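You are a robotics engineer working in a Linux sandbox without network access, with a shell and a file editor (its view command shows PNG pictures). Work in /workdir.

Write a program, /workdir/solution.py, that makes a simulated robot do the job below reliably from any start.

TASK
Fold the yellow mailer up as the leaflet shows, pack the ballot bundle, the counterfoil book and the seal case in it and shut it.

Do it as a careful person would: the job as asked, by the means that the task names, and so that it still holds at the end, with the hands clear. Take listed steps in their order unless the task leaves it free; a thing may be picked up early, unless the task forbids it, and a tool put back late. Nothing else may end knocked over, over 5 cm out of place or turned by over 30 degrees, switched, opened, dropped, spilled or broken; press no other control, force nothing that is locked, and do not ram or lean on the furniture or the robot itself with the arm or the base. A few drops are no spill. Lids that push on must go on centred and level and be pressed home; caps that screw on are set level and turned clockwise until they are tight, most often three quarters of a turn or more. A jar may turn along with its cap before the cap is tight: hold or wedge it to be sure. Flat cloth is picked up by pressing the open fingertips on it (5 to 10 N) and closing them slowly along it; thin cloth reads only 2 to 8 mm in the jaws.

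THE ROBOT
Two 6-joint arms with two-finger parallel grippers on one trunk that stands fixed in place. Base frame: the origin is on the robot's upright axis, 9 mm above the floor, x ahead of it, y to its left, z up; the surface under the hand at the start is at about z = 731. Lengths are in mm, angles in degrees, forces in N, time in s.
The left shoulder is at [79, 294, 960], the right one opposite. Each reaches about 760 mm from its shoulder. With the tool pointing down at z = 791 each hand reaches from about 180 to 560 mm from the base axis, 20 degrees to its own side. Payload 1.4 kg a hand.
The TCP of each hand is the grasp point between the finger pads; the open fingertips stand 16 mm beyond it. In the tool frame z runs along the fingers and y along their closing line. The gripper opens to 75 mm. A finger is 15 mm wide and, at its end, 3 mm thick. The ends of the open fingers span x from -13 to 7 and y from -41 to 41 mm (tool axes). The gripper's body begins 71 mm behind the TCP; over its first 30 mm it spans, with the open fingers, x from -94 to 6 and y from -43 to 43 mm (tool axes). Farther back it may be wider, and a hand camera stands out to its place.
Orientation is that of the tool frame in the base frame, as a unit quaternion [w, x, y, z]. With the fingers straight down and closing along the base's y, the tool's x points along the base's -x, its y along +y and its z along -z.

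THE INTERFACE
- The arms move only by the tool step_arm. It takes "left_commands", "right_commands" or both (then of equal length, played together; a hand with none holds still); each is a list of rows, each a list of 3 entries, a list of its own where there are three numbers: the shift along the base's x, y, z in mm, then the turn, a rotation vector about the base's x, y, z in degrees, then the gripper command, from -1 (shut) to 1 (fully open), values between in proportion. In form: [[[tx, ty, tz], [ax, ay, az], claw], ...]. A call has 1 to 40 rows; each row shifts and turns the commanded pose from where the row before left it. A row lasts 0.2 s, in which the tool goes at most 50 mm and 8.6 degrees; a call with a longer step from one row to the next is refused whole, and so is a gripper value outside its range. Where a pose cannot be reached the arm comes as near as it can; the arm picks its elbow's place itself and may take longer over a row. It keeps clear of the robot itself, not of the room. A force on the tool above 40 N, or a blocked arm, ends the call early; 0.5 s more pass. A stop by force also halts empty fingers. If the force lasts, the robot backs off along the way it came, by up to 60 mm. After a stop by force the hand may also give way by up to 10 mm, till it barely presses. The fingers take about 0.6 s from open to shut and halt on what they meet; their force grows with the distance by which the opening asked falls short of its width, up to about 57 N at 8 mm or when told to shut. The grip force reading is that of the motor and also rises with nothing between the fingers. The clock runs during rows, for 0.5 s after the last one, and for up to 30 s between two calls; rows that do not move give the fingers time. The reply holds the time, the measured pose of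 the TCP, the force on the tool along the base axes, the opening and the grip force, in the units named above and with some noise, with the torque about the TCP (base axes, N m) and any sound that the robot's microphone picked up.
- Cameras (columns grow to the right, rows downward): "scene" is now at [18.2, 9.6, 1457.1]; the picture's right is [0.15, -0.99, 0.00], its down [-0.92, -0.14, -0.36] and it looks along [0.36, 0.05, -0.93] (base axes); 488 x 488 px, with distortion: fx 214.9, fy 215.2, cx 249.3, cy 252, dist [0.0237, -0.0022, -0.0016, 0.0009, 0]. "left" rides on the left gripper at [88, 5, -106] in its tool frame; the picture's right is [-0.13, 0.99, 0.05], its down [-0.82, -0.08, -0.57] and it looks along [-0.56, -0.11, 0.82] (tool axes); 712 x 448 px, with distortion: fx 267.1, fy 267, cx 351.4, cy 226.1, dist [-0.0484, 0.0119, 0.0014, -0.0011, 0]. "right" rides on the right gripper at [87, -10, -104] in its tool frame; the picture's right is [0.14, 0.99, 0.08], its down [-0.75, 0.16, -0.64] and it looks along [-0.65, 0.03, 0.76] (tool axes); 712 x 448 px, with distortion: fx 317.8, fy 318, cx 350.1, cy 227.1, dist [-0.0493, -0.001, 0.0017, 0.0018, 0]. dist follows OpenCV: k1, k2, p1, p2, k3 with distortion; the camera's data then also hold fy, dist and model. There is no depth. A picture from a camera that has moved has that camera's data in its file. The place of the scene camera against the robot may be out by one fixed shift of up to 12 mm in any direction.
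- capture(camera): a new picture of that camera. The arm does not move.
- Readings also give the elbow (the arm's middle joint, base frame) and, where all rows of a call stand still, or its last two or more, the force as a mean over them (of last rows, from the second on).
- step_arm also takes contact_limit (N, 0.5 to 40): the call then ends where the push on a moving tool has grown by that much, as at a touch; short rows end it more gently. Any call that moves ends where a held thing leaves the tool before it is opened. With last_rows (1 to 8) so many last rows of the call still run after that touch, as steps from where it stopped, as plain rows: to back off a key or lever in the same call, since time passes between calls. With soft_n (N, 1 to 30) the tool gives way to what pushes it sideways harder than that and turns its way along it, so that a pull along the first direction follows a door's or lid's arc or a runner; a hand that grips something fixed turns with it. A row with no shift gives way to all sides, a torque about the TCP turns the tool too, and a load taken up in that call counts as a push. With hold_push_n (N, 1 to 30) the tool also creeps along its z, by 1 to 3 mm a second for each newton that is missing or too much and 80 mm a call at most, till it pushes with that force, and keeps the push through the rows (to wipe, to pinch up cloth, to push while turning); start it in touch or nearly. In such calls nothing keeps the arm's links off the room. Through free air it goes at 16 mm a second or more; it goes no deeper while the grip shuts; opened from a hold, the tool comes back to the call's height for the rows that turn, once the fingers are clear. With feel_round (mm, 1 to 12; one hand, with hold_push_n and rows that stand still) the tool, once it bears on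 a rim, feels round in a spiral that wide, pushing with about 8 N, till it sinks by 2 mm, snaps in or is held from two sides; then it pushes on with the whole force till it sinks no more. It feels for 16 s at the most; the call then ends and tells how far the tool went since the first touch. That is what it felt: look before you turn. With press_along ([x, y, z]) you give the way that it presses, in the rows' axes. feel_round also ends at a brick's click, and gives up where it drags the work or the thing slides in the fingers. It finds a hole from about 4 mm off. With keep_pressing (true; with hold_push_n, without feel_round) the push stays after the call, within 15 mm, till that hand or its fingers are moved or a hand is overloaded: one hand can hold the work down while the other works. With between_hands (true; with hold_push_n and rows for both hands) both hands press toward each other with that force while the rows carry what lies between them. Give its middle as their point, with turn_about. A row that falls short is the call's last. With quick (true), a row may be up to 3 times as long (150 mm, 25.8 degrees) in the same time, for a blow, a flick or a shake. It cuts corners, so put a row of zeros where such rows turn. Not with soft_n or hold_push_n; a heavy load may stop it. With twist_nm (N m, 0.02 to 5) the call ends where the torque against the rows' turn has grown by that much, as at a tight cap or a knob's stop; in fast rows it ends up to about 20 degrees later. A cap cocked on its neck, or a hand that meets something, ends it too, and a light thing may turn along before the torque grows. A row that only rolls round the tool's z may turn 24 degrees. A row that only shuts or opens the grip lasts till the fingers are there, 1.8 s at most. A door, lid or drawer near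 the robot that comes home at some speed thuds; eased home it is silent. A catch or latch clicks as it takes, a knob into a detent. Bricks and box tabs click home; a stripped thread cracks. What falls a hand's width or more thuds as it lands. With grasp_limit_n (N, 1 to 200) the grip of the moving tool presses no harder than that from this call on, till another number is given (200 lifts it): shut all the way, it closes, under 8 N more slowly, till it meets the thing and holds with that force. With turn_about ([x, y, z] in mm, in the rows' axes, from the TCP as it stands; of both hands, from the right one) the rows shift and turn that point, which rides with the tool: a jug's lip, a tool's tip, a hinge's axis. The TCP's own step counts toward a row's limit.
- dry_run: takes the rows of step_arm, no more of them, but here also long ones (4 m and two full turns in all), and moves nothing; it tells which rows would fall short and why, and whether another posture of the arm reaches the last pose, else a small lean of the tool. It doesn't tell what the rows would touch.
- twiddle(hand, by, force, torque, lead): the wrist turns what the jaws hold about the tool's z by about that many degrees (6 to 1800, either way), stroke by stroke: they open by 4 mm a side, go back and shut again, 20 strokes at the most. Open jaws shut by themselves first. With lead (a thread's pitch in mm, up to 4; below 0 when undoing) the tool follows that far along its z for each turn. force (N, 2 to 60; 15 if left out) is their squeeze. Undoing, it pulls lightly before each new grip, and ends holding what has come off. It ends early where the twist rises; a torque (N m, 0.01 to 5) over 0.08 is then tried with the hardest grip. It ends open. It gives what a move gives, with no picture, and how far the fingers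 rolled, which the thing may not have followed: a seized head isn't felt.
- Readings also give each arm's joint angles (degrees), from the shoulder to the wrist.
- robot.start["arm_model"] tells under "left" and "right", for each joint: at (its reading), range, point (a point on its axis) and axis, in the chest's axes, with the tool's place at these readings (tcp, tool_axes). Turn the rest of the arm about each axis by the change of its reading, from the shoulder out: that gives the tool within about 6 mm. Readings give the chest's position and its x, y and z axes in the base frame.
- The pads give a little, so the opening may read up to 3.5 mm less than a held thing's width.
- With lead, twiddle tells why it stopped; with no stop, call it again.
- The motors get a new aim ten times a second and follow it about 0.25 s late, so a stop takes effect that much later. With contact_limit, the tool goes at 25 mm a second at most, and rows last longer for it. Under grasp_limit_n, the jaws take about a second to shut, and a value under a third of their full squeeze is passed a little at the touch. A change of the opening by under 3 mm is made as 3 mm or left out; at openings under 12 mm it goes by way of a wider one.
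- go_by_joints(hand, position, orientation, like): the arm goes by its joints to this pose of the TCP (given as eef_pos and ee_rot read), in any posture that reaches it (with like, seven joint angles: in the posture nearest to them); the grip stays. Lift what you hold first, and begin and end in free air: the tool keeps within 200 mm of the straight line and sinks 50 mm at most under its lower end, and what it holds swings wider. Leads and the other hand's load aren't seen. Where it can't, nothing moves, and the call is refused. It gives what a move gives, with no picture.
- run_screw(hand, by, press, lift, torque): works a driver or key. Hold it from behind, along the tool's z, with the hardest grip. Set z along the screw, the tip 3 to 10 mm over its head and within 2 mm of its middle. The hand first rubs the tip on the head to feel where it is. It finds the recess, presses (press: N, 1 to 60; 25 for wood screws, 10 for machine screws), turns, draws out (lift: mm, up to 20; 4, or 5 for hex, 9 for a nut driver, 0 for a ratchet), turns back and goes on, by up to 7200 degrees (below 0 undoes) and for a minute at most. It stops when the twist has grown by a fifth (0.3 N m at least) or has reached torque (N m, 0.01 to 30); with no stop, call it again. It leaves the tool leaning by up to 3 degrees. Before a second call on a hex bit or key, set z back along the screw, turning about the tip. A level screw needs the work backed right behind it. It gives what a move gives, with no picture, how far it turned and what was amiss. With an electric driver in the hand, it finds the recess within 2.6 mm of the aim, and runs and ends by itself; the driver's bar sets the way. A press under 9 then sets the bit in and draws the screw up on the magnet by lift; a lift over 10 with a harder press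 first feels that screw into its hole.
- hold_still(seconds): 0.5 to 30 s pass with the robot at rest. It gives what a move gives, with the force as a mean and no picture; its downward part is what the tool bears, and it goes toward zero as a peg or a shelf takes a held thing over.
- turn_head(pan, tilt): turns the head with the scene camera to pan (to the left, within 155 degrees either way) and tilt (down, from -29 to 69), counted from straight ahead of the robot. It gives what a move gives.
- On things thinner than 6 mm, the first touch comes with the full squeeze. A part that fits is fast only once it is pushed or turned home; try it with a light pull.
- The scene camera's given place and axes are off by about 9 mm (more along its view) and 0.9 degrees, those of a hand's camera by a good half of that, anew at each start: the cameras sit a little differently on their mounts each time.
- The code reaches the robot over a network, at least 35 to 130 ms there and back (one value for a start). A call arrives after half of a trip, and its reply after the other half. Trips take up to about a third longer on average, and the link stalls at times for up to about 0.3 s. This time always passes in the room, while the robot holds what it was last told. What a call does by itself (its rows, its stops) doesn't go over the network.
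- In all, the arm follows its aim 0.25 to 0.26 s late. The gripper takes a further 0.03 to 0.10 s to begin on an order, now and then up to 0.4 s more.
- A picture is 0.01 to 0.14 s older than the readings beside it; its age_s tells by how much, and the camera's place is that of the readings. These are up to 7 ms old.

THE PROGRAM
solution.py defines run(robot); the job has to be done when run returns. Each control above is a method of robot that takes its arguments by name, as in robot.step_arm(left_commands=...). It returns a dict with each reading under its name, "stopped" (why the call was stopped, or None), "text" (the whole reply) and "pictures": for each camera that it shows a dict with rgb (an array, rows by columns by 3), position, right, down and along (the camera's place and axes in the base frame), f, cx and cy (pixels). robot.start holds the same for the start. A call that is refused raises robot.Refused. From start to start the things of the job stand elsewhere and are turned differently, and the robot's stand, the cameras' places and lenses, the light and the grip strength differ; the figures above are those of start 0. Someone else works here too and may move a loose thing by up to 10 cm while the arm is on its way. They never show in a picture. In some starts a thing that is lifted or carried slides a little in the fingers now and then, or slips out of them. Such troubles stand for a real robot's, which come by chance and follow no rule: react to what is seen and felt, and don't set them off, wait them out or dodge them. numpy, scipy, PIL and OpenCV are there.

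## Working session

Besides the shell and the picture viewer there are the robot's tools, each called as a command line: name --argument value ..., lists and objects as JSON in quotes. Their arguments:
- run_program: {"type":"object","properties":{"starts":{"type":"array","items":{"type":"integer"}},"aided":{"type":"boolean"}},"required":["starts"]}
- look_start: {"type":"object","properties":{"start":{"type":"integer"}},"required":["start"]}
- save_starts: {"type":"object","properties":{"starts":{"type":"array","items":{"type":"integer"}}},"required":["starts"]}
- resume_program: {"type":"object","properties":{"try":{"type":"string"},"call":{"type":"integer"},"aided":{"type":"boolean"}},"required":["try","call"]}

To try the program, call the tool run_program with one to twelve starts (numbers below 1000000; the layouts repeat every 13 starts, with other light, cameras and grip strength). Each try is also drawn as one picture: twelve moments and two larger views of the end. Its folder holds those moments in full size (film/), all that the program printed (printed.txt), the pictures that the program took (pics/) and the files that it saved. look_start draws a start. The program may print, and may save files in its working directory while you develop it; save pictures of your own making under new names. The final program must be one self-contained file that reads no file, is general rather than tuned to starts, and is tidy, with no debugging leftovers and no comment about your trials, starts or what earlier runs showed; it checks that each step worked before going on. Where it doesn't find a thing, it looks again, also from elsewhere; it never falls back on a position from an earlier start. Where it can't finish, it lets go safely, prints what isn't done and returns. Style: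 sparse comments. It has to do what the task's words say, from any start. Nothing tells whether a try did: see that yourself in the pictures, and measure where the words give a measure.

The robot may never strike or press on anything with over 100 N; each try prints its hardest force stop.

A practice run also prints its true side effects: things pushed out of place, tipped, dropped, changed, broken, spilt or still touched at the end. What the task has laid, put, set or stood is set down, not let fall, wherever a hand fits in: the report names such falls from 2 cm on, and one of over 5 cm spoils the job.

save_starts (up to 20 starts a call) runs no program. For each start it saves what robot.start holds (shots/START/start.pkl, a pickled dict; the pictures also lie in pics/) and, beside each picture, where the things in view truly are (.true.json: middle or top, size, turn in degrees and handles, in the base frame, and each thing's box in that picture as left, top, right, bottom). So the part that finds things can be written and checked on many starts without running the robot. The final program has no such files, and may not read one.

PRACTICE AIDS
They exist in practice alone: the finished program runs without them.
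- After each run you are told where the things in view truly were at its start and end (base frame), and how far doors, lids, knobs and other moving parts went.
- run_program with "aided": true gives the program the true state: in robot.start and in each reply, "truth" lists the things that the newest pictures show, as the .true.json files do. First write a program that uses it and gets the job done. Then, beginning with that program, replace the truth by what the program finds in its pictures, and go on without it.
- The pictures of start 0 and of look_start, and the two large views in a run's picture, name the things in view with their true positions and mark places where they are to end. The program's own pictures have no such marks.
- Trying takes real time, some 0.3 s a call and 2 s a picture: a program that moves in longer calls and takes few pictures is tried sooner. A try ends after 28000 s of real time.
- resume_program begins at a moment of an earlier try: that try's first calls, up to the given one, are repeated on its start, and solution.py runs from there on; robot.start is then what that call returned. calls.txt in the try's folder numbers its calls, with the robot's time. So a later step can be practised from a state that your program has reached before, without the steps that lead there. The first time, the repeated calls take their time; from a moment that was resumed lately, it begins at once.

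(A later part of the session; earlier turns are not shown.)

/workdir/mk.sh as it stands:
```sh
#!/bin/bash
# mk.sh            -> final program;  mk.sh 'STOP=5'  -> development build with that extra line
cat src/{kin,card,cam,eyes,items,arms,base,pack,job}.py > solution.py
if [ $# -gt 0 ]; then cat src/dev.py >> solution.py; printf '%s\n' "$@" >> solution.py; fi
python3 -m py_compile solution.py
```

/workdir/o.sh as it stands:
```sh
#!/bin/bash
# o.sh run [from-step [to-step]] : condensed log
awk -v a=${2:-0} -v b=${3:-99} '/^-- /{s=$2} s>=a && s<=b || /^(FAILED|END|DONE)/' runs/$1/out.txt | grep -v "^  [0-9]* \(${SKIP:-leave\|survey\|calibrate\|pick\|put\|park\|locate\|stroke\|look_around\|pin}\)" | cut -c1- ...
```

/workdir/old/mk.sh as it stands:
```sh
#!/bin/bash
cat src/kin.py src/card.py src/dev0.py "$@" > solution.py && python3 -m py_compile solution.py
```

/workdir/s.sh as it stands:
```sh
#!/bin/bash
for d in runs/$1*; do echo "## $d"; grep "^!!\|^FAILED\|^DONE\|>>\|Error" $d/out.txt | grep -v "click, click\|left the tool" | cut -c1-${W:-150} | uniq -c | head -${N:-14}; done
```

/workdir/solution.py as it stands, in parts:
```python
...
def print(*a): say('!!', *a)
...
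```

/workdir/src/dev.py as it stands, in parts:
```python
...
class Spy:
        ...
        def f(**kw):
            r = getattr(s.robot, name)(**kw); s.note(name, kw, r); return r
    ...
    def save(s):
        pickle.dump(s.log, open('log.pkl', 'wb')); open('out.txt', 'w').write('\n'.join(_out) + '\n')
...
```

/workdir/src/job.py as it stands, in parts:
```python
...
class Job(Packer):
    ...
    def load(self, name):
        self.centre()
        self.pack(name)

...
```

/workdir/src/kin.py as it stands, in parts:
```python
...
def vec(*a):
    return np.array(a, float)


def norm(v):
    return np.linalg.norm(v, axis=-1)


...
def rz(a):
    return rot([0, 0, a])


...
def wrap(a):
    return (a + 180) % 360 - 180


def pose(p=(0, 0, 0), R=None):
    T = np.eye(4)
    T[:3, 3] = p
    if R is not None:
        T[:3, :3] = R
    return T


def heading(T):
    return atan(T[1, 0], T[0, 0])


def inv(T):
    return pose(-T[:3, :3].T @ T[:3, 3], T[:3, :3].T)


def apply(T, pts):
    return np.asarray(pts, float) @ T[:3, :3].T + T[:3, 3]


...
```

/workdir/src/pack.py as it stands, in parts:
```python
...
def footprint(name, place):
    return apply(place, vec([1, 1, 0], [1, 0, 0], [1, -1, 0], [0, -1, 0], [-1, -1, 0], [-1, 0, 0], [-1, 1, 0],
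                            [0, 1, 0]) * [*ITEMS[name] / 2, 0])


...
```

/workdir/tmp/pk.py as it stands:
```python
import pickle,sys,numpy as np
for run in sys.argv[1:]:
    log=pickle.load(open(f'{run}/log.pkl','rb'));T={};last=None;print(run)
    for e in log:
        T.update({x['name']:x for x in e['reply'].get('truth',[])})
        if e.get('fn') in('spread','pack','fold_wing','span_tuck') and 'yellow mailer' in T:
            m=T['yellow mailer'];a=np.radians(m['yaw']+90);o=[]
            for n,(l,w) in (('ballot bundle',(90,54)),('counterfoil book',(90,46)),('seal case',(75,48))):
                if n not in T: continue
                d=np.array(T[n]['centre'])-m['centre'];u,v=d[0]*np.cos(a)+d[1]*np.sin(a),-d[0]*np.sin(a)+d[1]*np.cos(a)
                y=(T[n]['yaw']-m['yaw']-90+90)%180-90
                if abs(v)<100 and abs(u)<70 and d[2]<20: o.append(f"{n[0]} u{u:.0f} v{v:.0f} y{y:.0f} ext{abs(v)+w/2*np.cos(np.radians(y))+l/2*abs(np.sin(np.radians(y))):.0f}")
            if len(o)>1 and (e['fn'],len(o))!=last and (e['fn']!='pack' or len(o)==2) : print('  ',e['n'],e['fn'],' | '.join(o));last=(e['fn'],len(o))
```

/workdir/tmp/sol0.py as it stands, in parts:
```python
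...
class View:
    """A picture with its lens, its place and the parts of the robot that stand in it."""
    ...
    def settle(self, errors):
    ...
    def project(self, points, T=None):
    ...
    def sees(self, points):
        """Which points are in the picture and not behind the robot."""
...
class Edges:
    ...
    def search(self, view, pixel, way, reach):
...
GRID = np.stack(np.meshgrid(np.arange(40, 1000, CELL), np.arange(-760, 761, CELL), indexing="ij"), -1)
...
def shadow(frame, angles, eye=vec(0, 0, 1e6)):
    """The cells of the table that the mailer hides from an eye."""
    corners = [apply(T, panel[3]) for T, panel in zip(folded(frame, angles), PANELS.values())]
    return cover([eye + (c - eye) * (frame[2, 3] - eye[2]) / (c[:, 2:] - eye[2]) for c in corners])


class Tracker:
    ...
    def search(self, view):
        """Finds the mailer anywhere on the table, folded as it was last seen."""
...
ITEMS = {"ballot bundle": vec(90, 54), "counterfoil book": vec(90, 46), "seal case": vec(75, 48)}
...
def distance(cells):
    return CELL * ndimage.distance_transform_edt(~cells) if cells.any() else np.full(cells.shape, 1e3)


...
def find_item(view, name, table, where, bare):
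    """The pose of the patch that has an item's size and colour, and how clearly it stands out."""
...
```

```bash
cd /workdir && ./s.sh 091; python3 tmp/pk.py runs/091_start7[4567] | grep -v spread; SKIP=xx ./o.sh 091_start71 1 1 | head -20; SKIP=survey ./o.sh 091_start73 0 1 | tail -50
```

```text
## runs/091_start71
      1 !! put the counterfoil book aside: row 11 steps farther than a row can; nothing moved
      1   >> 27 ['right hand out of reach, approached as far as the arm can: row 22 (row 22: the arm would meet the other arm; short by 16.0 mm and 0.0 degree
      1 !! put the counterfoil book aside: a pose is out of reach
      1   >> 38 ['right hand out of reach, approached as far as the arm can: row 22 (row 22: the arm would meet the other arm; short by 7.0 mm and 0.0 degrees
      1 !! put the counterfoil book aside: a pose is out of reach
      1   >> 49 ['right hand out of reach, approached as far as the arm can: row 22 (row 22: the arm would meet the other arm; short by 8.0 mm and 0.0 degrees
      1 !! put the counterfoil book aside: a pose is out of reach
      1 FAILED 1 clear a space could not put the counterfoil book aside
## runs/091_start73
      1 !! put the seal case aside: the seal case has moved
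      3 !! put the seal case aside: the seal case is not in the hand
      1 FAILED 1 clear a space could not put the seal case aside
## runs/091_start74
      1   >> 391 ['stopped in row 3 (left hand): the force on the tool passed its limit at 40 N (the readings are from after the stop); the commanded pose is 
      1 !! latch the left wall: the tabs do not click
      1 DONE
## runs/091_start75
      1 !! put the seal case aside: the seal case is not in the hand
      1   >> 457 ['heard: thud']
      1 !! pack the seal case: the seal case is not in the hand
      2 !! shut the lid: the lid has sprung half open
      1 FAILED 19 shut the lid could not shut the lid
## runs/091_start76
      1 DONE
## runs/091_start77
      1 DONE
runs/091_start74
   515 pack b u4 v37 y-1 ext65 | c u6 v-40 y0 ext63
   534 pack b u6 v52 y-3 ext81 | c u10 v-61 y5 ext88
   553 fold_wing b u5 v53 y-3 ext82 | c u9 v-61 y5 ext88 | s u5 v-6 y0 ext30
   613 span_tuck b u6 v54 y-3 ext83 | c u11 v-60 y6 ext88 | s u6 v-5 y0 ext29
runs/091_start75
   439 pack b u4 v38 y2 ext67 | c u13 v-37 y1 ext61
   459 pack b u5 v60 y0 ext87 | c u15 v-54 y6 ext82
   483 pack b u6 v66 y-1 ext94 | c u16 v-52 y6 ext80
   502 fold_wing b u6 v66 y-1 ext94 | c u16 v-54 y6 ext81 | s u5 v-2 y-1 ext27
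   562 span_tuck b u6 v66 y-1 ext94 | c u15 v-54 y5 ext81 | s u4 v-2 y-1 ext27
runs/091_start76
   422 pack b u3 v40 y-1 ext68 | c u11 v-38 y1 ext62
   441 pack b u6 v55 y-4 ext85 | c u15 v-56 y7 ext85
   460 fold_wing b u6 v56 y-4 ext86 | c u16 v-56 y7 ext84 | s u5 v-2 y-1 ext27
   519 span_tuck b u5 v56 y-4 ext86 | c u16 v-56 y8 ext85 | s u5 v-2 y0 ext26
runs/091_start77
   501 pack b u7 v-37 y2 ext66 | c u4 v39 y0 ext62
   520 pack b u9 v-51 y4 ext81 | c u5 v62 y-4 ext88
   539 fold_wing b u10 v-53 y5 ext84 | c u6 v62 y-4 ext88 | s u6 v5 y0 ext29
   613 span_tuck b u11 v-54 y4 ext84 | c u7 v61 y-5 ext88 | s u7 v4 y-1 ext29
-- 1 clear a space
 * 16 spot scene counterfoil book True [235 257 129] err [2 -2 0]
  16 pick r[93 114 147]e[-10 -2 -13]F[1 1 0]g75 box[0 0 0] 
!! put the counterfoil book aside: row 11 steps farther than a row can; nothing moved
  17 let_go l[170 255 136]e[-2 -1 -2]F[-1 0 0]g75 box[0 0 0] 
  18 let_go r[83 113 134]e[0 -1 -1]F[-1 0 0]g75 box[0 0 0] 
  19 let_go l[181 293 164]e[-1 1 1]F[-1 0 0]g75 box[0 0 0] 
  20 let_go r[80 151 163]e[1 -1 -1]F[-1 -3 0]g75 box[0 0 0] 
  21 let_go l[187 323 165]e[0 0 1]F[-3 0 1]g75 box[0 0 0] 
  22 let_go r[74 179 162]e[1 1 -1]F[-1 -1 0]g75 box[0 0 0] 
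  23 survey l[81 339 142]e[1 -1 3]F[1 1 1]g0 r[-27 149 142]e[1 1 2]F[1 1 0]g0 box[0 0 0] 
 * 26 see 0.98 [305 -99 13] box[0 0 0]
 * 26 spot scene counterfoil book True [235 257 129] err [2 -2 0]
  >> 27 ['right hand out of reach, approached as far as the arm can: row 22 (row 22: the arm would meet the other arm; short by 16.0 mm and 0.0 degrees)']
  27 pick r[20 -329 109]e[0 0 0]F[-5 17 5]g74 box[0 0 0] 
!! put the counterfoil book aside: a pose is out of reach
  28 let_go l[93 369 134]e[5 20 -4]F[1 7 -1]g15 box[0 0 0] 
  29 let_go r[23 -335 107]e[4 -7 -4]F[-3 13 4]g74 box[0 0 0] 
  30 let_go l[88 411 175]e[0 5 2]F[0 -1 -1]g15 box[0 0 0] 
  31 let_go r[26 -338 134]e[-12 -33 -13]F[3 -4 0]g75 box[0 0 0] 
  36 let_go r[-187 184 137]e[0 1 3]F[1 1 0]g15 box[0 0 0] 
  37 let_go l[329 143 101]e[1 0 1]F[5 -3 0]g75 box[0 0 0] 
  38 let_go r[-211 198 182]e[0 0 2]F[1 0 -1]g15 box[0 0 0] 
  39 let_go l[346 168 130]e[2 0 2]F[-2 1 -2]g75 box[0 0 0] 
  40 let_go r[-226 224 184]e[-1 0 -2]F[0 -2 -1]g15 box[0 0 0] 
 * 44 see 0.99 [420 5 31] box[0 0 0]
 * 44 spot scene seal case True [747 316 3] err [-1 10 6]
  45 pick l[422 107 58]e[0 0 1]F[0 0 1]g75 box[0 0 0] 
 * 46 spot left seal case True [730 326 0] err [17 1 3]
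  47 pick l[412 125 34]e[-1 2 -4]F[2 -2 0]g75 box[0 0 0] 
  48 pick l[413 124 4]e[2 1 10]F[-3 2 5]g75 box[0 0 0] 
  49 pick l[413 124 4]e[2 1 10]F[-4 1 7]g0 box[0 0 0] 
!! put the seal case aside: the seal case is not in the hand
  50 let_go l[415 124 14]e[1 0 2]F[0 -1 1]g15 box[0 0 0] 
  51 let_go r[-189 184 133]e[-1 -1 -2]F[0 0 1]g15 box[0 0 0] 
  52 let_go l[381 146 44]e[0 0 -2]F[1 -1 0]g15 box[0 0 0] 
  53 let_go r[-213 198 172]e[0 1 1]F[1 -1 -1]g15 box[0 0 0] 
  54 let_go l[397 171 130]e[1 -1 -1]F[-1 0 -1]g15 box[0 0 0] 
  55 let_go r[-229 225 173]e[-1 0 -2]F[0 -2 -1]g15 box[0 0 0] 
 * 59 see 0.99 [420 5 31] box[0 0 0]
 * 59 spot scene seal case True [754 334 165] err [0 2 2]
  60 pick l[441 125 58]e[0 -1 0]F[1 0 1]g75 box[0 0 0] 
 * 61 spot left seal case True [737 342 165] err [18 0 2]
  62 pick l[430 140 34]e[-1 1 -3]F[2 -2 -1]g75 box[0 0 0] 
  63 pick l[431 139 4]e[3 -1 16]F[-4 2 5]g75 box[0 0 0] 
  64 pick l[431 139 4]e[3 0 15]F[-4 0 8]g0 box[0 0 0] 
!! put the seal case aside: the seal case is not in the hand
  65 let_go l[434 139 18]e[2 -1 5]F[2 -1 0]g14 box[0 0 0] 
  66 let_go r[-189 183 133]e[-1 0 -1]F[-1 1 0]g15 box[0 0 0] 
  67 let_go l[408 168 51]e[-1 0 -5]F[2 -1 -1]g14 box[0 0 0] 
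  68 let_go r[-213 197 173]e[0 1 2]F[0 -1 -1]g15 box[0 0 0] 
  69 let_go l[422 194 130]e[0 0 -4]F[0 0 0]g14 box[0 0 0] 
  70 let_go r[-228 223 175]e[0 0 -2]F[0 -2 0]g15 box[0 0 0] 
 * 74 see 0.99 [420 5 31] box[0 0 0]
 * 74 spot scene seal case True [754 334 165] err [0 2 2]
  75 pick l[441 125 58]e[0 -1 -2]F[1 0 1]g75 box[0 0 0] 
 * 76 spot left seal case True [736 342 165] err [19 0 2]
  77 pick l[429 141 34]e[-1 1 -5]F[4 -2 -1]g75 box[0 0 0] 
  78 pick l[430 140 4]e[1 0 14]F[-5 2 6]g75 box[0 0 0] 
  79 pick l[430 140 4]e[3 0 14]F[-4 1 9]g0 box[0 0 0] 
!! put the seal case aside: the seal case is not in the hand
  80 let_go l[433 140 17]e[0 0 2]F[1 1 -1]g15 box[0 0 0] 
  81 let_go r[-189 184 133]e[-1 -1 -2]F[0 0 1]g15 box[0 0 0] 
  82 let_go l[404 170 47]e[0 0 -5]F[3 -1 0]g15 box[0 0 0] 
  83 let_go r[-213 198 173]e[0 0 2]F[0 -1 -1]g15 box[0 0 0] 
  84 let_go l[419 195 130]e[1 0 -4]F[-1 0 -1]g15 box[0 0 0] 
  85 let_go r[-229 223 175]e[-1 0 -2]F[0 -2 -1]g15 box[0 0 0] 
 * 89 see 0.99 [420 5 31] box[0 0 0]
FAILED 1 clear a space could not put the seal case aside
END  wall 122
```

```bash
cd /workdir && SKIP='survey\|let_go' ./o.sh 091_start75 15 15 | head -60; grep gauge runs/091_start75/out.txt; SKIP='survey\|let_go\|calib' ./o.sh 091_start73 0 1 | head -30
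```

```text
-- 15 pack the seal case
 * 444 spot scene seal case False [436 452 22] err [-7 -6 0]
  445 locate l[-137 479 248]e[3 0 1]F[-1 -1 -2]g75 r[-143 481 248]e[1 0 0]F[-2 -1 -2]g75 box[0 1 0] 
 * 446 spot scene seal case True [430 442 21] err [2 1 -1]
  447 locate l[-64 249 143]e[0 -1 -1]F[0 0 0]g27 r[-66 251 143]e[-2 -1 -3]F[0 0 0]g27 box[0 1 0] 
 * 447 spot scene seal case True [430 442 21] err [2 1 -1]
  448 spread l[12 -4 57]e[-1 1 1]F[-2 1 1]g1 box[0 1 0] 
  449 spread l[12 -4 7]e[-1 1 0]F[-1 0 2]g1 box[0 1 0] 
  450 spread l[12 -4 7]e[1 2 0]F[0 1 2]g51 box[2 -2 0] 
  451 spread l[-64 249 143]e[1 1 -1]F[-2 0 1]g0 box[2 -1 0] 
  452 pick l[17 439 58]e[1 2 1]F[0 -1 2]g75 box[2 -1 0] 
 * 453 spot left seal case True [430 448 24] err [1 -5 2]
  454 pick l[16 445 34]e[0 -1 -1]F[0 0 1]g75 box[2 -1 0] 
  455 pick l[17 445 4]e[-1 0 -1]F[0 0 2]g75 box[2 -1 0] 
  456 pick l[17 445 4]e[-1 1 -1]F[-1 1 2]g48 box[2 -1 0] 
  >> 457 ['heard: thud']
  457 pick l[17 445 104]e[2 2 3]F[0 -1 -1]g45 box[2 -1 0] 
  >> 458 ['stopped in row 1 (left hand): the held thing left the tool; the commanded pose is now the measured one']
  459 pack l[-23 246 110]e[2 -2 2]F[2 0 0]g0 box[2 -1 0] 
!! pack the seal case: the seal case is not in the hand
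 * 469 see 0.99 [414 0 0] box[1 0 0] lt=90/82 li=90/97
 * 469 spot scene seal case False [430 448 24] err [3 -3 -1]
  470 locate l[-137 481 248]e[2 -1 0]F[-2 -2 -1]g75 r[-143 479 248]e[0 1 -1]F[-1 -1 -2]g75 box[1 0 0] 
 * 471 spot scene seal case True [432 446 24] err [2 0 -1]
  472 locate l[-63 250 143]e[-1 -1 -2]F[0 1 1]g36 r[-67 250 143]e[-2 0 -1]F[-1 0 1]g37 box[1 0 0] 
 * 472 spot scene seal case True [432 446 24] err [2 0 -1]
  473 spread l[12 -4 57]e[0 0 1]F[-2 2 0]g0 box[1 0 0] 
  474 spread l[12 -4 7]e[-1 0 0]F[0 1 1]g0 box[1 0 0] 
  475 spread l[12 -4 7]e[0 4 1]F[0 0 1]g51 box[2 -5 0] 
  476 spread l[-63 250 143]e[1 0 -2]F[-1 -1 1]g0 box[2 -5 0] 
  477 pick l[18 444 58]e[-2 -1 0]F[0 0 2]g75 box[2 -5 0] 
 * 478 spot left seal case True [432 452 24] err [-1 -5 -1]
  479 pick l[18 450 34]e[-1 -1 0]F[0 0 1]g75 box[2 -5 0] 
  480 pick l[19 451 4]e[-2 0 0]F[0 1 1]g75 box[2 -5 0] 
  481 pick l[19 451 4]e[-2 1 -1]F[-1 0 1]g48 box[2 -5 0] 
  482 pick l[19 451 104]e[1 1 2]F[-1 -1 -2]g48 box[2 -5 0] 
  483 pack l[-23 246 110]e[0 0 3]F[2 0 -1]g48 box[2 -5 0] 
 * 485 see 0.99 [416 -4 0] box[0 -1 0] lt=90/82 li=90/97
  486 pack l[-8 -4 105]e[-1 -1 -3]F[-1 2 0]g48 box[0 -1 0] 
  487 put l[0 -4 42]e[-2 2 -1]F[0 0 0]g48 box[0 -1 0] 
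  488 put l[1 -6 6]e[-1 2 1]F[-2 0 3]g48 box[0 -1 0] 
  489 put l[1 -6 6]e[-1 2 1]F[-2 1 2]g52 box[1 -1 1] 
  490 put l[1 -6 106]e[4 -1 3]F[0 0 -2]g52 box[1 -1 1] 
  491 pack l[-63 254 143]e[3 2 -2]F[-1 0 0]g0 box[1 -1 1] 
 * 495 see 0.99 [417 -4 1] box[0 0 1] lt=90/82 li=90/97
 * 495 spot scene seal case True [421 -12 6] err [0 6 7]
== 15 call 496 t=914
FAILED 19 shut the lid could not shut the lid
END f=89 b=91 lid=75 tuck=101 lfe=90 lbe=90 lo=90 lt=82 li=97 lw=94 rfe=90 rbe=90 ro=90 rt=90 ri=90 rw=93 wall 1507
gauge [3 -2 -3] [ 0.3 -0.2  0.2 -1.6  2.  -3.2  5.5  3.5 -3.1  0.1  0.2  0.2 -4.7 -1.1  1.7] [ 0.5  0.2  0.  -3.6  2.1 -3.3 -3.6 -3.8  5.2  0.2  0.3  0.2 -8.5  2.4 -1. ]
gauge [4 0 0] [ 0.4 -0.2  0.5 -1.8  1.9 -3.3  6.6  5.1 -8.9  0.1  0.4 -0.1 -2.7 -2.7  0.4] [ 0.7 -0.  -0.1 -3.2  2.2 -3.5 -3.8 -3.2  5.2  0.2  0.2  0.4 -9.1  3.8  0.2]
-- 0 find the things
  1 look_around l[-140 480 238]e[-1 -1 -3]F[-2 -3 -2]g75 r[-140 480 238]e[-2 0 -2]F[-1 -1 -1]g75 box[13 3 31] 
 * 15 spot scene ballot bundle True [385 -320 0] err [-6 -3 -2]
 * 15 spot scene counterfoil book True [450 331 108] err [3 -5 2]
 * 15 spot scene seal case True [657 288 0] err [-4 7 3]
gauge [7 2 -1] [ 0.2  0.2  0.2 -0.5  1.7 -1.7  3.6  3.6  7.1  0.6  0.   0.   5.5 -0.9 -0.3] [ 0.2  0.2  0.1 -1.2  1.1 -0.6 -3.2 -1.4  3.  -0.4 -0.  -0.1  3.8  1.1  0.1]
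== 0 call 16 t=24
-- 1 clear a space
 * 16 spot scene counterfoil book True [450 331 108] err [3 0 2]
  17 pick l[196 266 58]e[-1 0 -1]F[0 -1 1]g75 box[0 0 0] 
 * 18 spot left counterfoil book True [448 342 105] err [14 -1 -1]
  19 pick l[201 277 34]e[-1 -1 -1]F[-2 0 1]g75 box[0 0 0] 
  20 pick l[201 277 4]e[-2 1 -1]F[0 0 0]g75 box[0 0 0] 
  21 pick l[201 277 4]e[-2 1 -2]F[-1 0 1]g46 box[0 0 0] 
  22 pick l[201 277 104]e[0 0 1]F[-1 0 -1]g46 box[0 0 0] 
  23 park l[272 260 54]e[-3 0 -3]F[-3 1 0]g46 box[0 0 0] 
  24 put l[272 260 38]e[-3 0 -2]F[0 0 0]g46 box[0 0 0] 
  25 put l[274 260 2]e[-2 0 -1]F[0 1 0]g46 box[0 0 0] 
  26 put l[274 260 2]e[-2 0 -1]F[0 0 1]g50 box[0 0 0] 
  27 put l[274 260 104]e[2 -2 3]F[0 0 -1]g50 box[0 0 0] 
  28 park l[89 233 135]e[2 -2 3]F[2 -1 0]g23 box[0 0 0] 
 * 32 see 0.99 [420 5 31] box[0 0 0]
 * 32 spot scene seal case True [657 296 177] err [1 2 0]
  33 pick l[351 127 58]e[0 0 1]F[0 -1 1]g75 box[0 0 0] 
 * 34 spot left seal case True [711 315 177] err [3 1 0]
!! put the seal case aside: the seal case has moved
 * 44 see 0.99 [420 5 31] box[0 0 0]
 * 44 spot scene seal case True [747 316 3] err [-1 10 6]
  45 pick l[422 107 58]e[0 0 1]F[0 0 1]g75 box[0 0 0] 
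 * 46 spot left seal case True [730 326 0] err [17 1 3]
```

```bash
cd /workdir && sed -n '31,$p' src/items.py; cat tmp/it.py; ls runs/091_start73/pics | head -40 | tr '\n' ' '
```

```text
    pale = (tint[..., 2] > 0.3) & (tint[..., 1] > 0.2) & (mailer > 10) & (distance(top) < 100)
    patches, count = ndimage.label(pale & (GRID[..., 0] > 450))
    large = [hull(top & (patches == k)) for k in range(1, count + 1) if (top & (patches == k)).sum() > 1000]
    return top, np.any(large + [top & False], 0)


def find_item(view, name, table, where, bare):
    """The pose of the patch that has an item's size and colour, and how clearly it stands out."""
    colour, seen = from_above(view, table + 12)
    where = where & seen
    if not (where & bare).any():
        return None, 0
    ground = np.median(colour[where & bare], 0)
    window = ndimage.find_objects((distance(where) < 70).astype(int))[0]
    colour, where = colour[window], where[window]
    red, green, blue = np.moveaxis(colour - ground, -1, 0)
    odd = {"ballot bundle": np.maximum(3 * (red - 1.5 * green + 0.5 * blue), blue), "counterfoil book": blue,
           "seal case": np.maximum(2.5 * (red - green), blue - 0.2)}[name]
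    odd = np.tanh(np.maximum(odd, 0))
    scores = []
    for turn in range(0, 180, 15):
        u, v = np.moveaxis((GRID[:35, :35] - GRID[17, 17]) @ rz(turn)[:2, :2], -1, 0)
        ends, sides = abs(u) - ITEMS[name][0] / 2, abs(v) - ITEMS[name][1] / 2
        out = np.maximum(ends, sides)
        masks = [out < -4] + [(abs(out - 11) < 5) & (edge > 0) & (s * along > 0)
                              for edge, along in ((ends, u), (sides, v)) for s in (1, -1)]
        inside, *beside = [cv2.filter2D(odd, -1, mask / mask.sum()) for mask in masks]
        red, green, blue = np.moveaxis(cv2.filter2D(colour, -1, (out < -8) / (out < -8).sum()), -1, 0)
        pink, reddish = red - 1.5 * green + 0.5 * blue - 0.14, red - green - 0.46
        fits = {"ballot bundle": np.minimum(pink, -reddish), "counterfoil book": -pink, "seal case": reddish}[name]
        scores.append((inside - (np.max(beside, 0) + np.mean(beside, 0)) / 2) * np.clip(0.6 + fits / 0.1, 0, 1))
    score = np.max(scores, 0) * where
    return trace_item(view, ITEMS[name], [*GRID[window].reshape(-1, 2)[score.argmax()], table]), score.max()


def trace_item(view, size, near):
    """The pose near a place at which an item's edges run best along those in the view."""
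    patch = np.stack(np.meshgrid(np.arange(-80, 81.0), np.arange(-60, 61.0), 16, indexing="ij"), -1)[:, :, 0]
    best = -1
    for turn in range(0, 180, 3):
        T, score = pose(near, rz(turn)), 0
        eye = apply(inv(T), view.eye)
        picture = cv2.GaussianBlur(view.sample(view.project(apply(T, patch))) ** 0.5, (0, 0), 1.5)
        for axis, window in enumerate([(int(size[1]), 1), (1, int(size[0]))]):
            strength = (1 + axis) * norm(cv2.blur(np.gradient(picture, axis=axis), window)) ** 0.5
            for s in (1, -1):
                flank = max(s * eye[axis] - size[axis] / 2, 0) * 16 / eye[2]
                score += sum(np.roll(strength, -s * round(size[axis] / 2 + extra), axis) for extra in (0, flank))
        score -= score.max() * (norm(patch[..., :2]) / 30) ** 4
        if score.max() > best:
            best, found = score.max(), T @ pose(patch.reshape(-1, 3)[score.argmax()] * [1, 1, 0])
    return found
# replay item spotting on logged runs
import re,glob
exec(open('tmp/v2.py').read().split("if __name__")[0])
for run in sorted(sum((glob.glob(f'runs/{a}*') for a in sys.argv[1:]),[])):
    L=pickle.load(open(run+'/log.pkl','rb'));M=pickle.load(open(run+'/marks.pkl','rb'));D={e['n']:e for e in L};o=[];done=set()
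    if not M: continue
    top,leaf=M[0]['job']['top'],M[0]['job']['leaflet']
    for n,c,name,x,y in re.findall(r'\* (\d+) spot (\w+) (\w+ \w+) \w+ \[(-?\d+) (-?\d+)',open(run+'/out.txt').read()):
        e=[e for e in L if e['n']<=int(n) and e['call']=='capture' and e['kw']['camera']==c]
        if not e or (e[-1]['n'],name) in done: continue
        e=e[-1];done.add((e['n'],name));F=[x for x in L if 'follow' in x];f=next((x for x in F if x['n']>e['n']),F[-1])['follow'][0]
        v=View(c,e['reply']['pictures'][c],e['last']);v.settle(f['errors'])
        w=(distance(top)<10)&(distance(leaf)>20)&(norm(GRID-[int(x),int(y)])<(160 if c=='scene' else 130))
        p,cl=find_item(v,name,f['frame'][2,3]-1.5,w,~shadow(f['frame'],f['fold']))
        t=[t for t in e['reply'].get('truth',[]) if t['name']==name];err=norm(p[:2,3]-apply(f['gauge'],t[0]['centre'])[:2]) if t else -1
        o.append(f"{c[0]}{name[0].upper()}{cl*100:.0f}"+(f"!{err:.0f}@{e['n']}" if not 0<=err<8 else ''))
    print(run[5:],*o)
000_left.json 000_left.png 000_right.json 000_right.png 000_scene.json 000_scene.png 003_scene.json 003_scene.png 005_left.json 005_left.png 006_right.json 006_right.png 009_left.json 009_left.png 010_right.json 010_right.png 012_left.json 012_left.png 013_right.json 013_right.png 016_left.json 016_left.png 017_right.json 017_right.png 021_left.json 021_left.png 037_left.json 037_left.png 038_right.json 038_right.png 039_scene.json 039_scene.png 041_left.json 041_left.png 051_left.json 051_left.png 052_right.json 052_right.png 053_scene.json 053_scene.png 
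```

```bash
cd /workdir && cat > tmp/sp.py <<'E'
# show hand-camera spot pictures with true and found outlines: sp.py run:call ...
import re,glob
exec(open('tmp/v2.py').read().split("if __name")[0])
from PIL import Image
ims=[]
for a in sys.argv[1:]:
    run,n=a.split(':');n=int(n);run='runs/'+run
    L=pickle.load(open(run+'/log.pkl','rb'));e=[e for e in L if e['n']==n][0];c=e['kw']['camera']
    name,x,y,h=re.search(rf'\* {n} spot \w+ (\w+ \w+) \w+ \[(-?\d+) (-?\d+) (-?\d+)',open(run+'/out.txt').read()).groups()
    F=[x for x in L if 'follow' in x];f=next((x for x in F if x['n']>n),F[-1])['follow'][0]
    v=View(c,e['reply']['pictures'][c],e['last']);v.settle(f['errors']);im=np.ascontiguousarray(e['reply']['pictures'][c]['rgb'])
    P=pose([int(x),int(y),f['frame'][2,3]-1.5],rz(int(h)))
    for p in v.project(footprint(name,P)[::2]+[0,0,16]): cv2.circle(im,tuple(int(k) for k in p),3,(0,255,0),-1)
    ims.append(im)
while len(ims)%2: ims.append(ims[0]*0)
Image.fromarray(np.vstack([np.hstack(ims[i:i+2]) for i in range(0,len(ims),2)])).save('tmp/sp.png')
E
./mk.sh; python3 tmp/sp.py 091_start73:18 091_start73:61; grep -h "spot \(left\|right\)" runs/0[89]*/out.txt | grep True | sed 's/.*spot \w* //; s/True.*err//' | tr -d '[]' | awk '{a=($3<0?-$3:$3); b=($4<0?-$4:$4); if(a>5||b>5) print; n++} END{print n}'
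```

```text
ballot bundle  9 0 1
counterfoil book  -7 0 -1
ballot bundle  -7 1 -1
counterfoil book  8 1 0
counterfoil book  10 -6 1
counterfoil book  14 0 0
counterfoil book  13 1 -1
ballot bundle  6 0 -1
counterfoil book  12 -1 -1
counterfoil book  8 -3 -1
ballot bundle  -7 1 -1
counterfoil book  8 0 0
seal case  5 -6 -1
ballot bundle  7 0 -1
ballot bundle  30 -2 0
seal case  6 -1 0
counterfoil book  6 -1 1
ballot bundle  -6 0 1
seal case  3 -6 -1
ballot bundle  7 2 -1
counterfoil book  -8 2 -1
ballot bundle  25 0 -1
ballot bundle  23 0 -1
seal case  6 0 0
ballot bundle  -6 -1 -1
counterfoil book  10 -1 1
counterfoil book  11 -7 -1
ballot bundle  26 -1 -1
ballot bundle  23 -1 -1
counterfoil book  11 -3 2
ballot bundle  0 15 0
counterfoil book  4 7 -1
counterfoil book  13 -1 0
counterfoil book  7 -2 2
ballot bundle  -9 -3 0
counterfoil book  14 -1 -1
seal case  17 1 3
seal case  18 0 2
seal case  19 0 2
seal case  4 -8 0
seal case  8 -2 1
seal case  -2 -8 -1
counterfoil book  8 3 1
counterfoil book  12 0 0
counterfoil book  11 2 0
counterfoil book  -6 1 1
seal case  3 -6 1
130Traceback (most recent call last):
  File "/workdir/tmp/sp.py", line 13, in <module>
    for p in v.project(footprint(name,P)[::2]+[0,0,16]): cv2.circle(im,tuple(int(k) for k in p),3,(0,255,0),-1)
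                       ^^^^^^^^^
NameError: name 'footprint' is not defined
```

View /workdir/tmp/sp.png

```text
The path /workdir/tmp/sp.png does not exist. Please provide a valid path.
```

```bash
cd /workdir && head -5 tmp/v2.py; sed -i 's|^exec(open(.tmp/v2.py.*|import sys,pickle;exec(open("solution.py").read())|' tmp/sp.py; grep "spot \(left\|right\)" runs/0[89]*/out.txt | grep True | awk '{s=$0; sub(/.*err \[/,"",s); split(s,a," "); if(a[1]>12||a[2]>12) print}' | cut -c1-120
```

```text
# replay follow() on logged surveys: python3 tmp/v2.py run [call ...]
import pickle,sys,time,copy,numpy as np
exec(''.join(open(f'src/{n}.py').read() for n in 'kin card cam eyes items'.split()))
TN={'front':'front wall','back':'back wall','lid':'lid','tuck':'tuck flap'}
for _h in SIDE: TN.update({f'{_h} {a}':f'{_h} {b}' for a,b in(('front ear','front ear'),('back ear','back ear'),('outer','outer wall'),('top','wall top'),('inner','inner wall'),('wing','lid wing'))})
runs/080_start11/out.txt: * 50 spot right counterfoil book True [361 -274 39] err [14 0 0]
runs/080_start11/out.txt: * 512 spot right counterfoil book True [364 -339 171] err [13 1 -1]
runs/082_start3/out.txt: * 18 spot left ballot bundle True [332 389 54] err [30 -2 0]
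runs/085_start28/out.txt: * 18 spot left ballot bundle True [614 446 78] err [25 0 -1]
runs/085_start28/out.txt: * 33 spot left ballot bundle True [613 445 78] err [23 0 -1]
runs/088_start28/out.txt: * 18 spot left ballot bundle True [614 447 78] err [26 -1 -1]
runs/088_start28/out.txt: * 33 spot left ballot bundle True [613 445 78] err [23 -1 -1]
runs/088_start42/out.txt: * 18 spot left ballot bundle True [389 376 51] err [0 15 0]
runs/088_start44/out.txt: * 32 spot left counterfoil book True [550 311 99] err [13 -1 0]
runs/091_start73/out.txt: * 18 spot left counterfoil book True [448 342 105] err [14 -1 -1]
runs/091_start73/out.txt: * 46 spot left seal case True [730 326 0] err [17 1 3]
runs/091_start73/out.txt: * 61 spot left seal case True [737 342 165] err [18 0 2]
runs/091_start73/out.txt: * 76 spot left seal case True [736 342 165] err [19 0 2]
```

```bash
cd /workdir && python3 tmp/sp.py 091_start73:18 091_start73:61 082_start3:18 088_start28:18 088_start42:18 080_start11:512
```

```text
(no output)
```

View /workdir/tmp/sp.png

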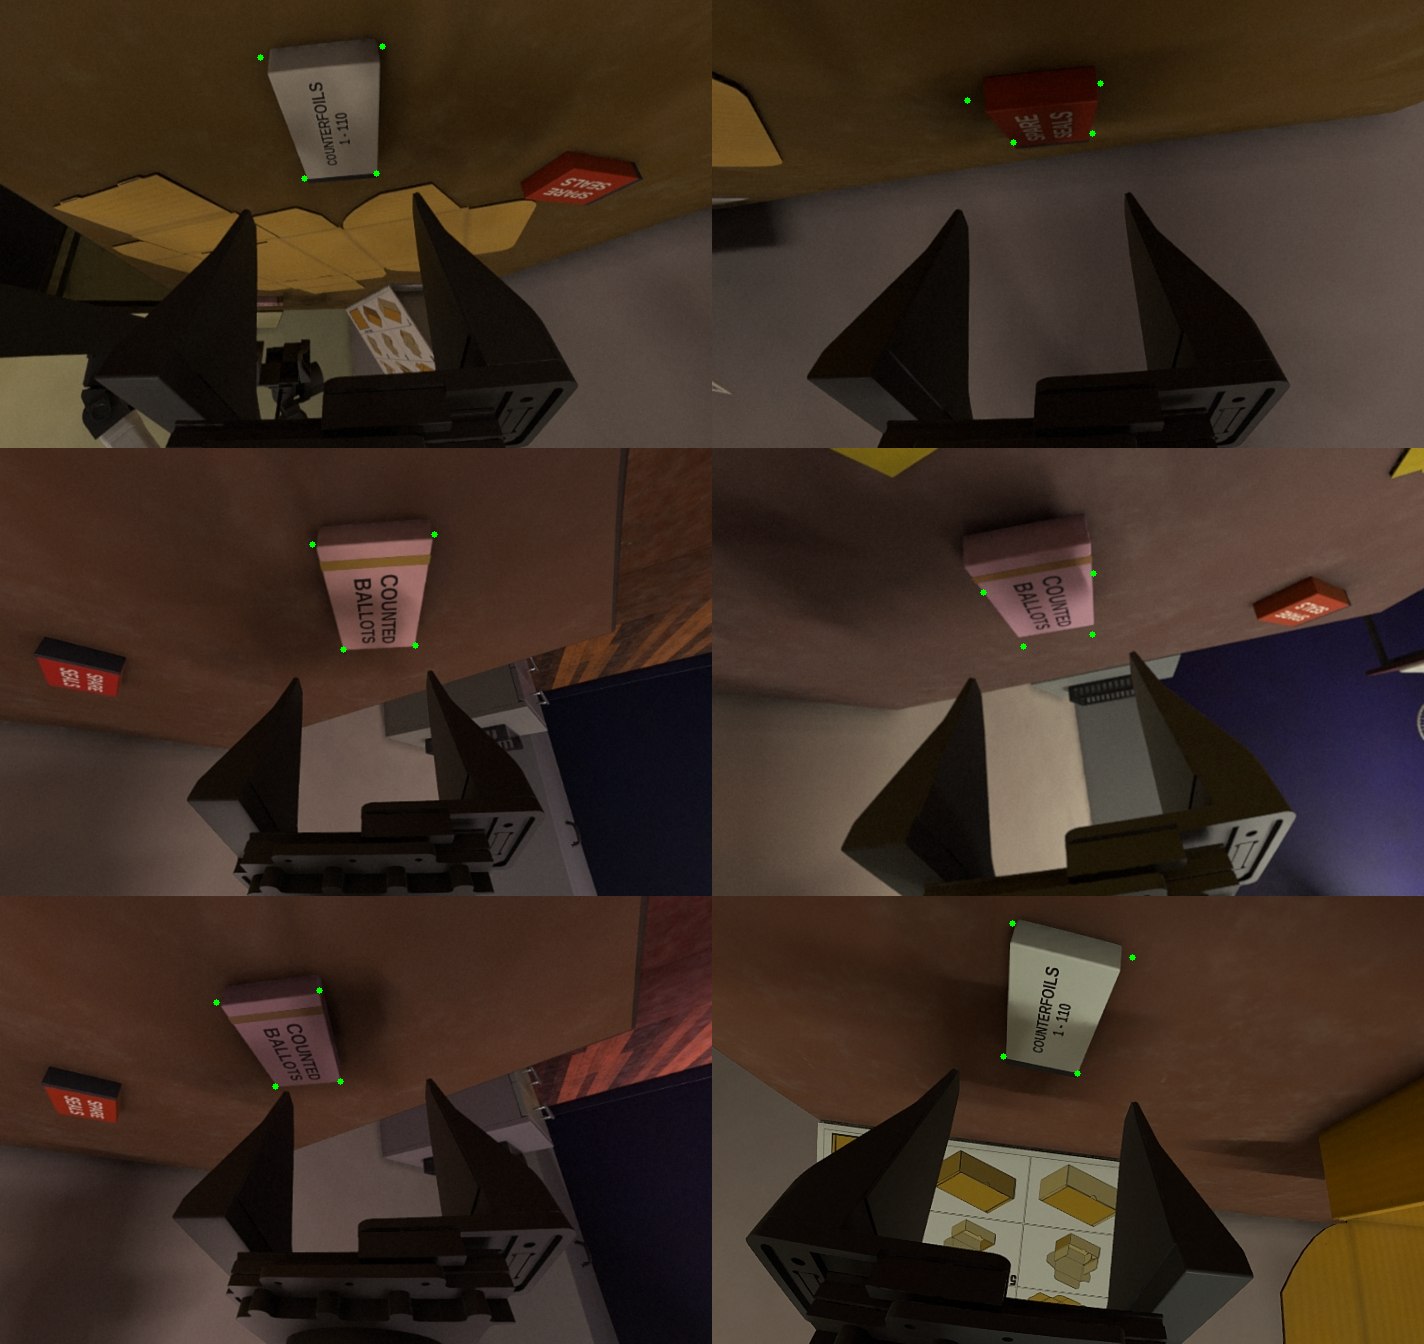

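```bash
cd /workdir && cat src/cam.py | sed -n '/^class View/,$p' | head -60; du -sh runs; df -h . | tail -1; cat > tmp/ds.py <<'E'
import re,glob,sys,pickle,os
exec(open("solution.py").read())
out=pickle.load(open('tmp/ds.pkl','rb')) if os.path.exists('tmp/ds.pkl') else []
have={d['run'] for d in out}
for run in sorted(sum((glob.glob(f'runs/{a}*') for a in sys.argv[1:]),[])):
    if run in have or not os.path.exists(run+'/log.pkl'): continue
    L=pickle.load(open(run+'/log.pkl','rb'));M=pickle.load(open(run+'/marks.pkl','rb'));done=set()
    if not M or 'top' not in M[0]['job']: continue
    top,leaf=M[0]['job']['top'],M[0]['job']['leaflet'];F=[x for x in L if 'follow' in x]
    if not F: continue
    for n,c,name,x,y in re.findall(r'\* (\d+) spot (\w+) (\w+ \w+) \w+ \[(-?\d+) (-?\d+)',open(run+'/out.txt').read()):
        e=[e for e in L if e['n']<=int(n) and e['call']=='capture' and e['kw']['camera']==c]
        if not e or (e[-1]['n'],name) in done: continue
        e=e[-1];done.add((e['n'],name));f=next((x for x in F if x['n']>e['n']),F[-1])['follow'][0]
        t=[t for t in e['reply'].get('truth',[]) if t['name']==name]
        if not t: continue
        out.append(dict(run=run,n=e['n'],c=c,name=name,pic=e['reply']['pictures'][c],last=e['last'],errors=f['errors'],frame=f['frame'],fold=f['fold'],top=top,leaf=leaf,true=f['gauge']@pose(t[0]['centre'],rz(t[0]['yaw']))))
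pickle.dump(out,open('tmp/ds.pkl','wb'));print(len(out),sum(d['c']!='scene' for d in out))
E
python3 tmp/ds.py 07 08 09
```

```text
class View:
    """A picture with its lens, its place and the parts of the robot that stand in it."""

    def __init__(self, camera, picture, reply):
        self.camera = camera
        self.rgb = cv2.GaussianBlur(np.asarray(picture["rgb"], np.float32), (0, 0), 0.7)
        self.f = vec(picture["f"], picture.get("fy", picture["f"]))
        self.centre = vec(picture["cx"], picture["cy"])
        self.dist = np.array(picture.get("dist", np.zeros(5)), float)
        u, _, vt = np.linalg.svd(np.array([picture["right"], picture["down"], picture["along"]], float).T)
        self.mount = pose(picture["position"], u @ vt)
        self.joints = {hand: inverse(reading(reply, hand), side)[0] for hand, side in SIDE.items()}
        self.opening = {hand: reply[hand + "_opening"] for hand in SIDE}
        self.play = np.zeros(6)
        if camera in SIDE:
            self.mount = inv(reading(reply, camera)) @ self.mount

    def on_mount(self, errors):
        return pose(errors[6:9]) @ self.mount @ pose(R=rot(errors[9:12]))

    def placed(self, errors):
        """The camera's pose, given six joint offsets, the shift and turn of its mount and the shoulder's shift."""
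        if self.camera not in SIDE:
            return self.on_mount(errors)
        tool = forward(self.joints[self.camera] + errors[:6] + self.play, SIDE[self.camera])
        return pose(errors[12:]) @ tool @ self.on_mount(errors)

    def settle(self, errors):
        self.T = self.placed(errors[self.camera])
        self.eye = self.T[:3, 3]
        parts = []
        for hand, side in SIDE.items():
            own = hand == self.camera
            gripper, arm = bulk(self.joints[hand] + errors[hand][:6] + own * self.play, side, self.opening[hand])
            parts.append(np.vstack([gripper] if own else [gripper, arm]) + [*errors[hand][12:], 0])
        self.balls = np.vstack(parts)

    def project(self, points, T=None):
        p = apply(inv(self.T if T is None else T), points)
        z = np.maximum(p[..., 2], 1.0)
        x, y = p[..., 0] / z, p[..., 1] / z
        r = np.minimum(x * x + y * y, 3.5)
        k1, k2, p1, p2, k3 = self.dist
        return np.stack([x * k + 2 * p1 * x * y + p2 * (r + 2 * x * x),
                         y * k + p1 * (r + 2 * y * y) + 2 * p2 * x * y], -1) * self.f + self.centre

    def sample(self, pixels):
        return cv2.remap(self.rgb, pixels.astype(np.float32), None, cv2.INTER_LINEAR, borderMode=cv2.BORDER_REPLICATE)

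    def sees(self, points):
        """Which points are in the picture and not behind the robot."""
        pixels, centres, radii = self.project(points), self.balls[:, :3] - self.eye, self.balls[:, 3] + 3
        along = unit(points - self.eye) @ centres.T
        hidden = (dot(centres, centres) - along ** 2 < radii ** 2) & (along > 0)
        hidden &= along - radii < norm(points - self.eye)[..., None]
        past_trunk = np.cross(points - self.eye, TRUNK_EDGE - self.eye)[..., 1] > 0
        return ((pixels > 3) & (pixels < vec(*self.rgb.shape[1::-1]) - 4)).all(-1) & ~hidden.any(-1) & (
            past_trunk | (self.eye[0] > TRUNK_EDGE[0]))

9.7G	runs
/dev/vda        252G   14G   68G  17% /
584 168
```

```bash
cd /workdir && cat > tmp/de.py <<'E'
import sys,pickle,os,time
exec(''.join(open(f'src/{n}.py').read() for n in 'kin card cam eyes items'.split()))
D=pickle.load(open('tmp/ds.pkl','rb'))
NEAR=pickle.load(open('tmp/near.pkl','rb')) if os.path.exists('tmp/near.pkl') else {}
def view(d):
    v=View(d['c'],d['pic'],d['last']);v.settle(d['errors']);return v
t0=trace_item
def near(d):
    global trace_item
    k=(d['run'],d['n'],d['name'])
    if k not in NEAR:
        trace_item=lambda v,s,n:n
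        w=(distance(d['top'])<10)&(distance(d['leaf'])>20)&(norm(GRID-d['true'][:2,3])<(160 if d['c']=='scene' else 130))
        NEAR[k]=find_item(view(d),d['name'],d['frame'][2,3]-1.5,w,~shadow(d['frame'],d['fold']));trace_item=t0
    return NEAR[k]
def evalu(fn,hand=True,show=6):
    E=[]
    for d in D:
        if (d['c']!='scene')!=hand: continue
        n,cl=near(d)
        v=view(d)
        if cl<0.12 or v.sees(apply(d['true'],vec([1,1,0],[1,-1,0],[-1,1,0],[-1,-1,0])*[*ITEMS[d['name']]/2,0])+[0,0,8]).mean()<(0.6 if hand else 1): continue
        P=fn(v,ITEMS[d['name']],n);X=inv(d['true'])@P;s=np.sign(apply(inv(d['true']),v.eye)[:2])
        e=[*(X[:2,3]*s),wrap(2*heading(X))/2];E.append(e);B=inv(d['frame'])@d['true']
        if max(abs(e[0]),abs(e[1])*1.3,abs(e[2]))>show: print(d['run'][5:],d['n'],d['name'],np.round(e),'near',np.round(apply(inv(d['true']),vec(*n))[:2]*s),'in'*bool(abs(B[0,3])<64 and abs(B[1,3])<100))
    E=np.array(E);print(len(E),'mean',E.mean(0).round(1),'median abs',np.median(abs(E),0).round(1),'90%',np.percentile(abs(E),90,axis=0).round(1))
    pickle.dump(NEAR,open('tmp/near.pkl','wb'))
if __name__=='__main__': exec(sys.argv[1])
E
time python3 tmp/de.py 'evalu(trace_item,show=8)'
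```

```text
070_start5 50 counterfoil book [15.  1.  0.] near [6. 1.] 
072_start10 18 seal case [ 8. -1. -2.] near [13.  0.] 
079_start0 32 ballot bundle [8. 1. 1.] near [9. 2.] 
079_start1 34 counterfoil book [ 8. -1. -0.] near [3. 3.] 
080_start0 18 ballot bundle [ 9. -1.  1.] near [9. 1.] 
080_start1 34 counterfoil book [ 8. -1.  0.] near [3. 3.] 
080_start1 343 counterfoil book [10.  6.  1.] near [3. 4.] 
080_start11 50 counterfoil book [14.  0. -0.] near [5. 0.] 
080_start11 512 counterfoil book [13.  1. -1.] near [9. 1.] 
080_start8 18 counterfoil book [12.  1. -1.] near [ 8. -2.] 
082_start1 34 counterfoil book [8. 0. 0.] near [3. 3.] 
082_start3 18 ballot bundle [-30.   2.   0.] near [-32.  -0.] 
085_start12 407 counterfoil book [ 8.  2. -1.] near [-2.  2.] 
085_start27 34 counterfoil book [22.  2.  0.] near [15.  6.] 
085_start28 18 ballot bundle [-25.  -0.  -1.] near [-30.   2.] 
085_start28 33 ballot bundle [-23.  -0.  -1.] near [-30.   2.] 
085_start30 18 ballot bundle [12.  8. -1.] near [13. 10.] 
086_start27 34 counterfoil book [20.  2.  0.] near [11.  5.] 
086_start27 53 counterfoil book [10. -1.  1.] near [8. 2.] 
088_start27 336 counterfoil book [11. -7. -1.] near [ 6. -2.] 
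088_start28 18 ballot bundle [-26.  -1.  -1.] near [-30.   2.] 
088_start28 33 ballot bundle [-23.  -1.  -1.] near [-30.   2.] 
088_start30 376 counterfoil book [11. -3.  2.] near [3. 1.] 
088_start42 18 ballot bundle [ 0. 15.  0.] near [-2. 13.] 
088_start42 340 counterfoil book [ 4.  7. -1.] near [1. 1.] 
088_start44 32 counterfoil book [13. -1.  0.] near [10. -3.] 
088_start61 477 ballot bundle [-9.  3. -0.] near [-10.   1.] 
091_start73 18 counterfoil book [14.  1. -1.] near [ 8. -1.] 
091_start73 46 seal case [17.  1.  3.] near [27. -1.] 
091_start73 61 seal case [18.  0.  2.] near [27. -0.] 
091_start73 76 seal case [19.  0.  2.] near [31. -1.] 
091_start74 18 seal case [ 4.  8. -0.] near [7. 4.] 
091_start75 40 seal case [-2.  8. -1.] near [1. 5.] 
091_start76 50 counterfoil book [12. -0. -0.] near [ 5. -0.] 
091_start76 409 counterfoil book [11.  2. -0.] near [7. 2.] 
166 mean [ 2.9  1.7 -0.1] median abs [4.  1.4 0.9] 90% [12.4  5.2  1.7]
real	0m46.741s
user	0m43.261s
sys	0m3.596s
```

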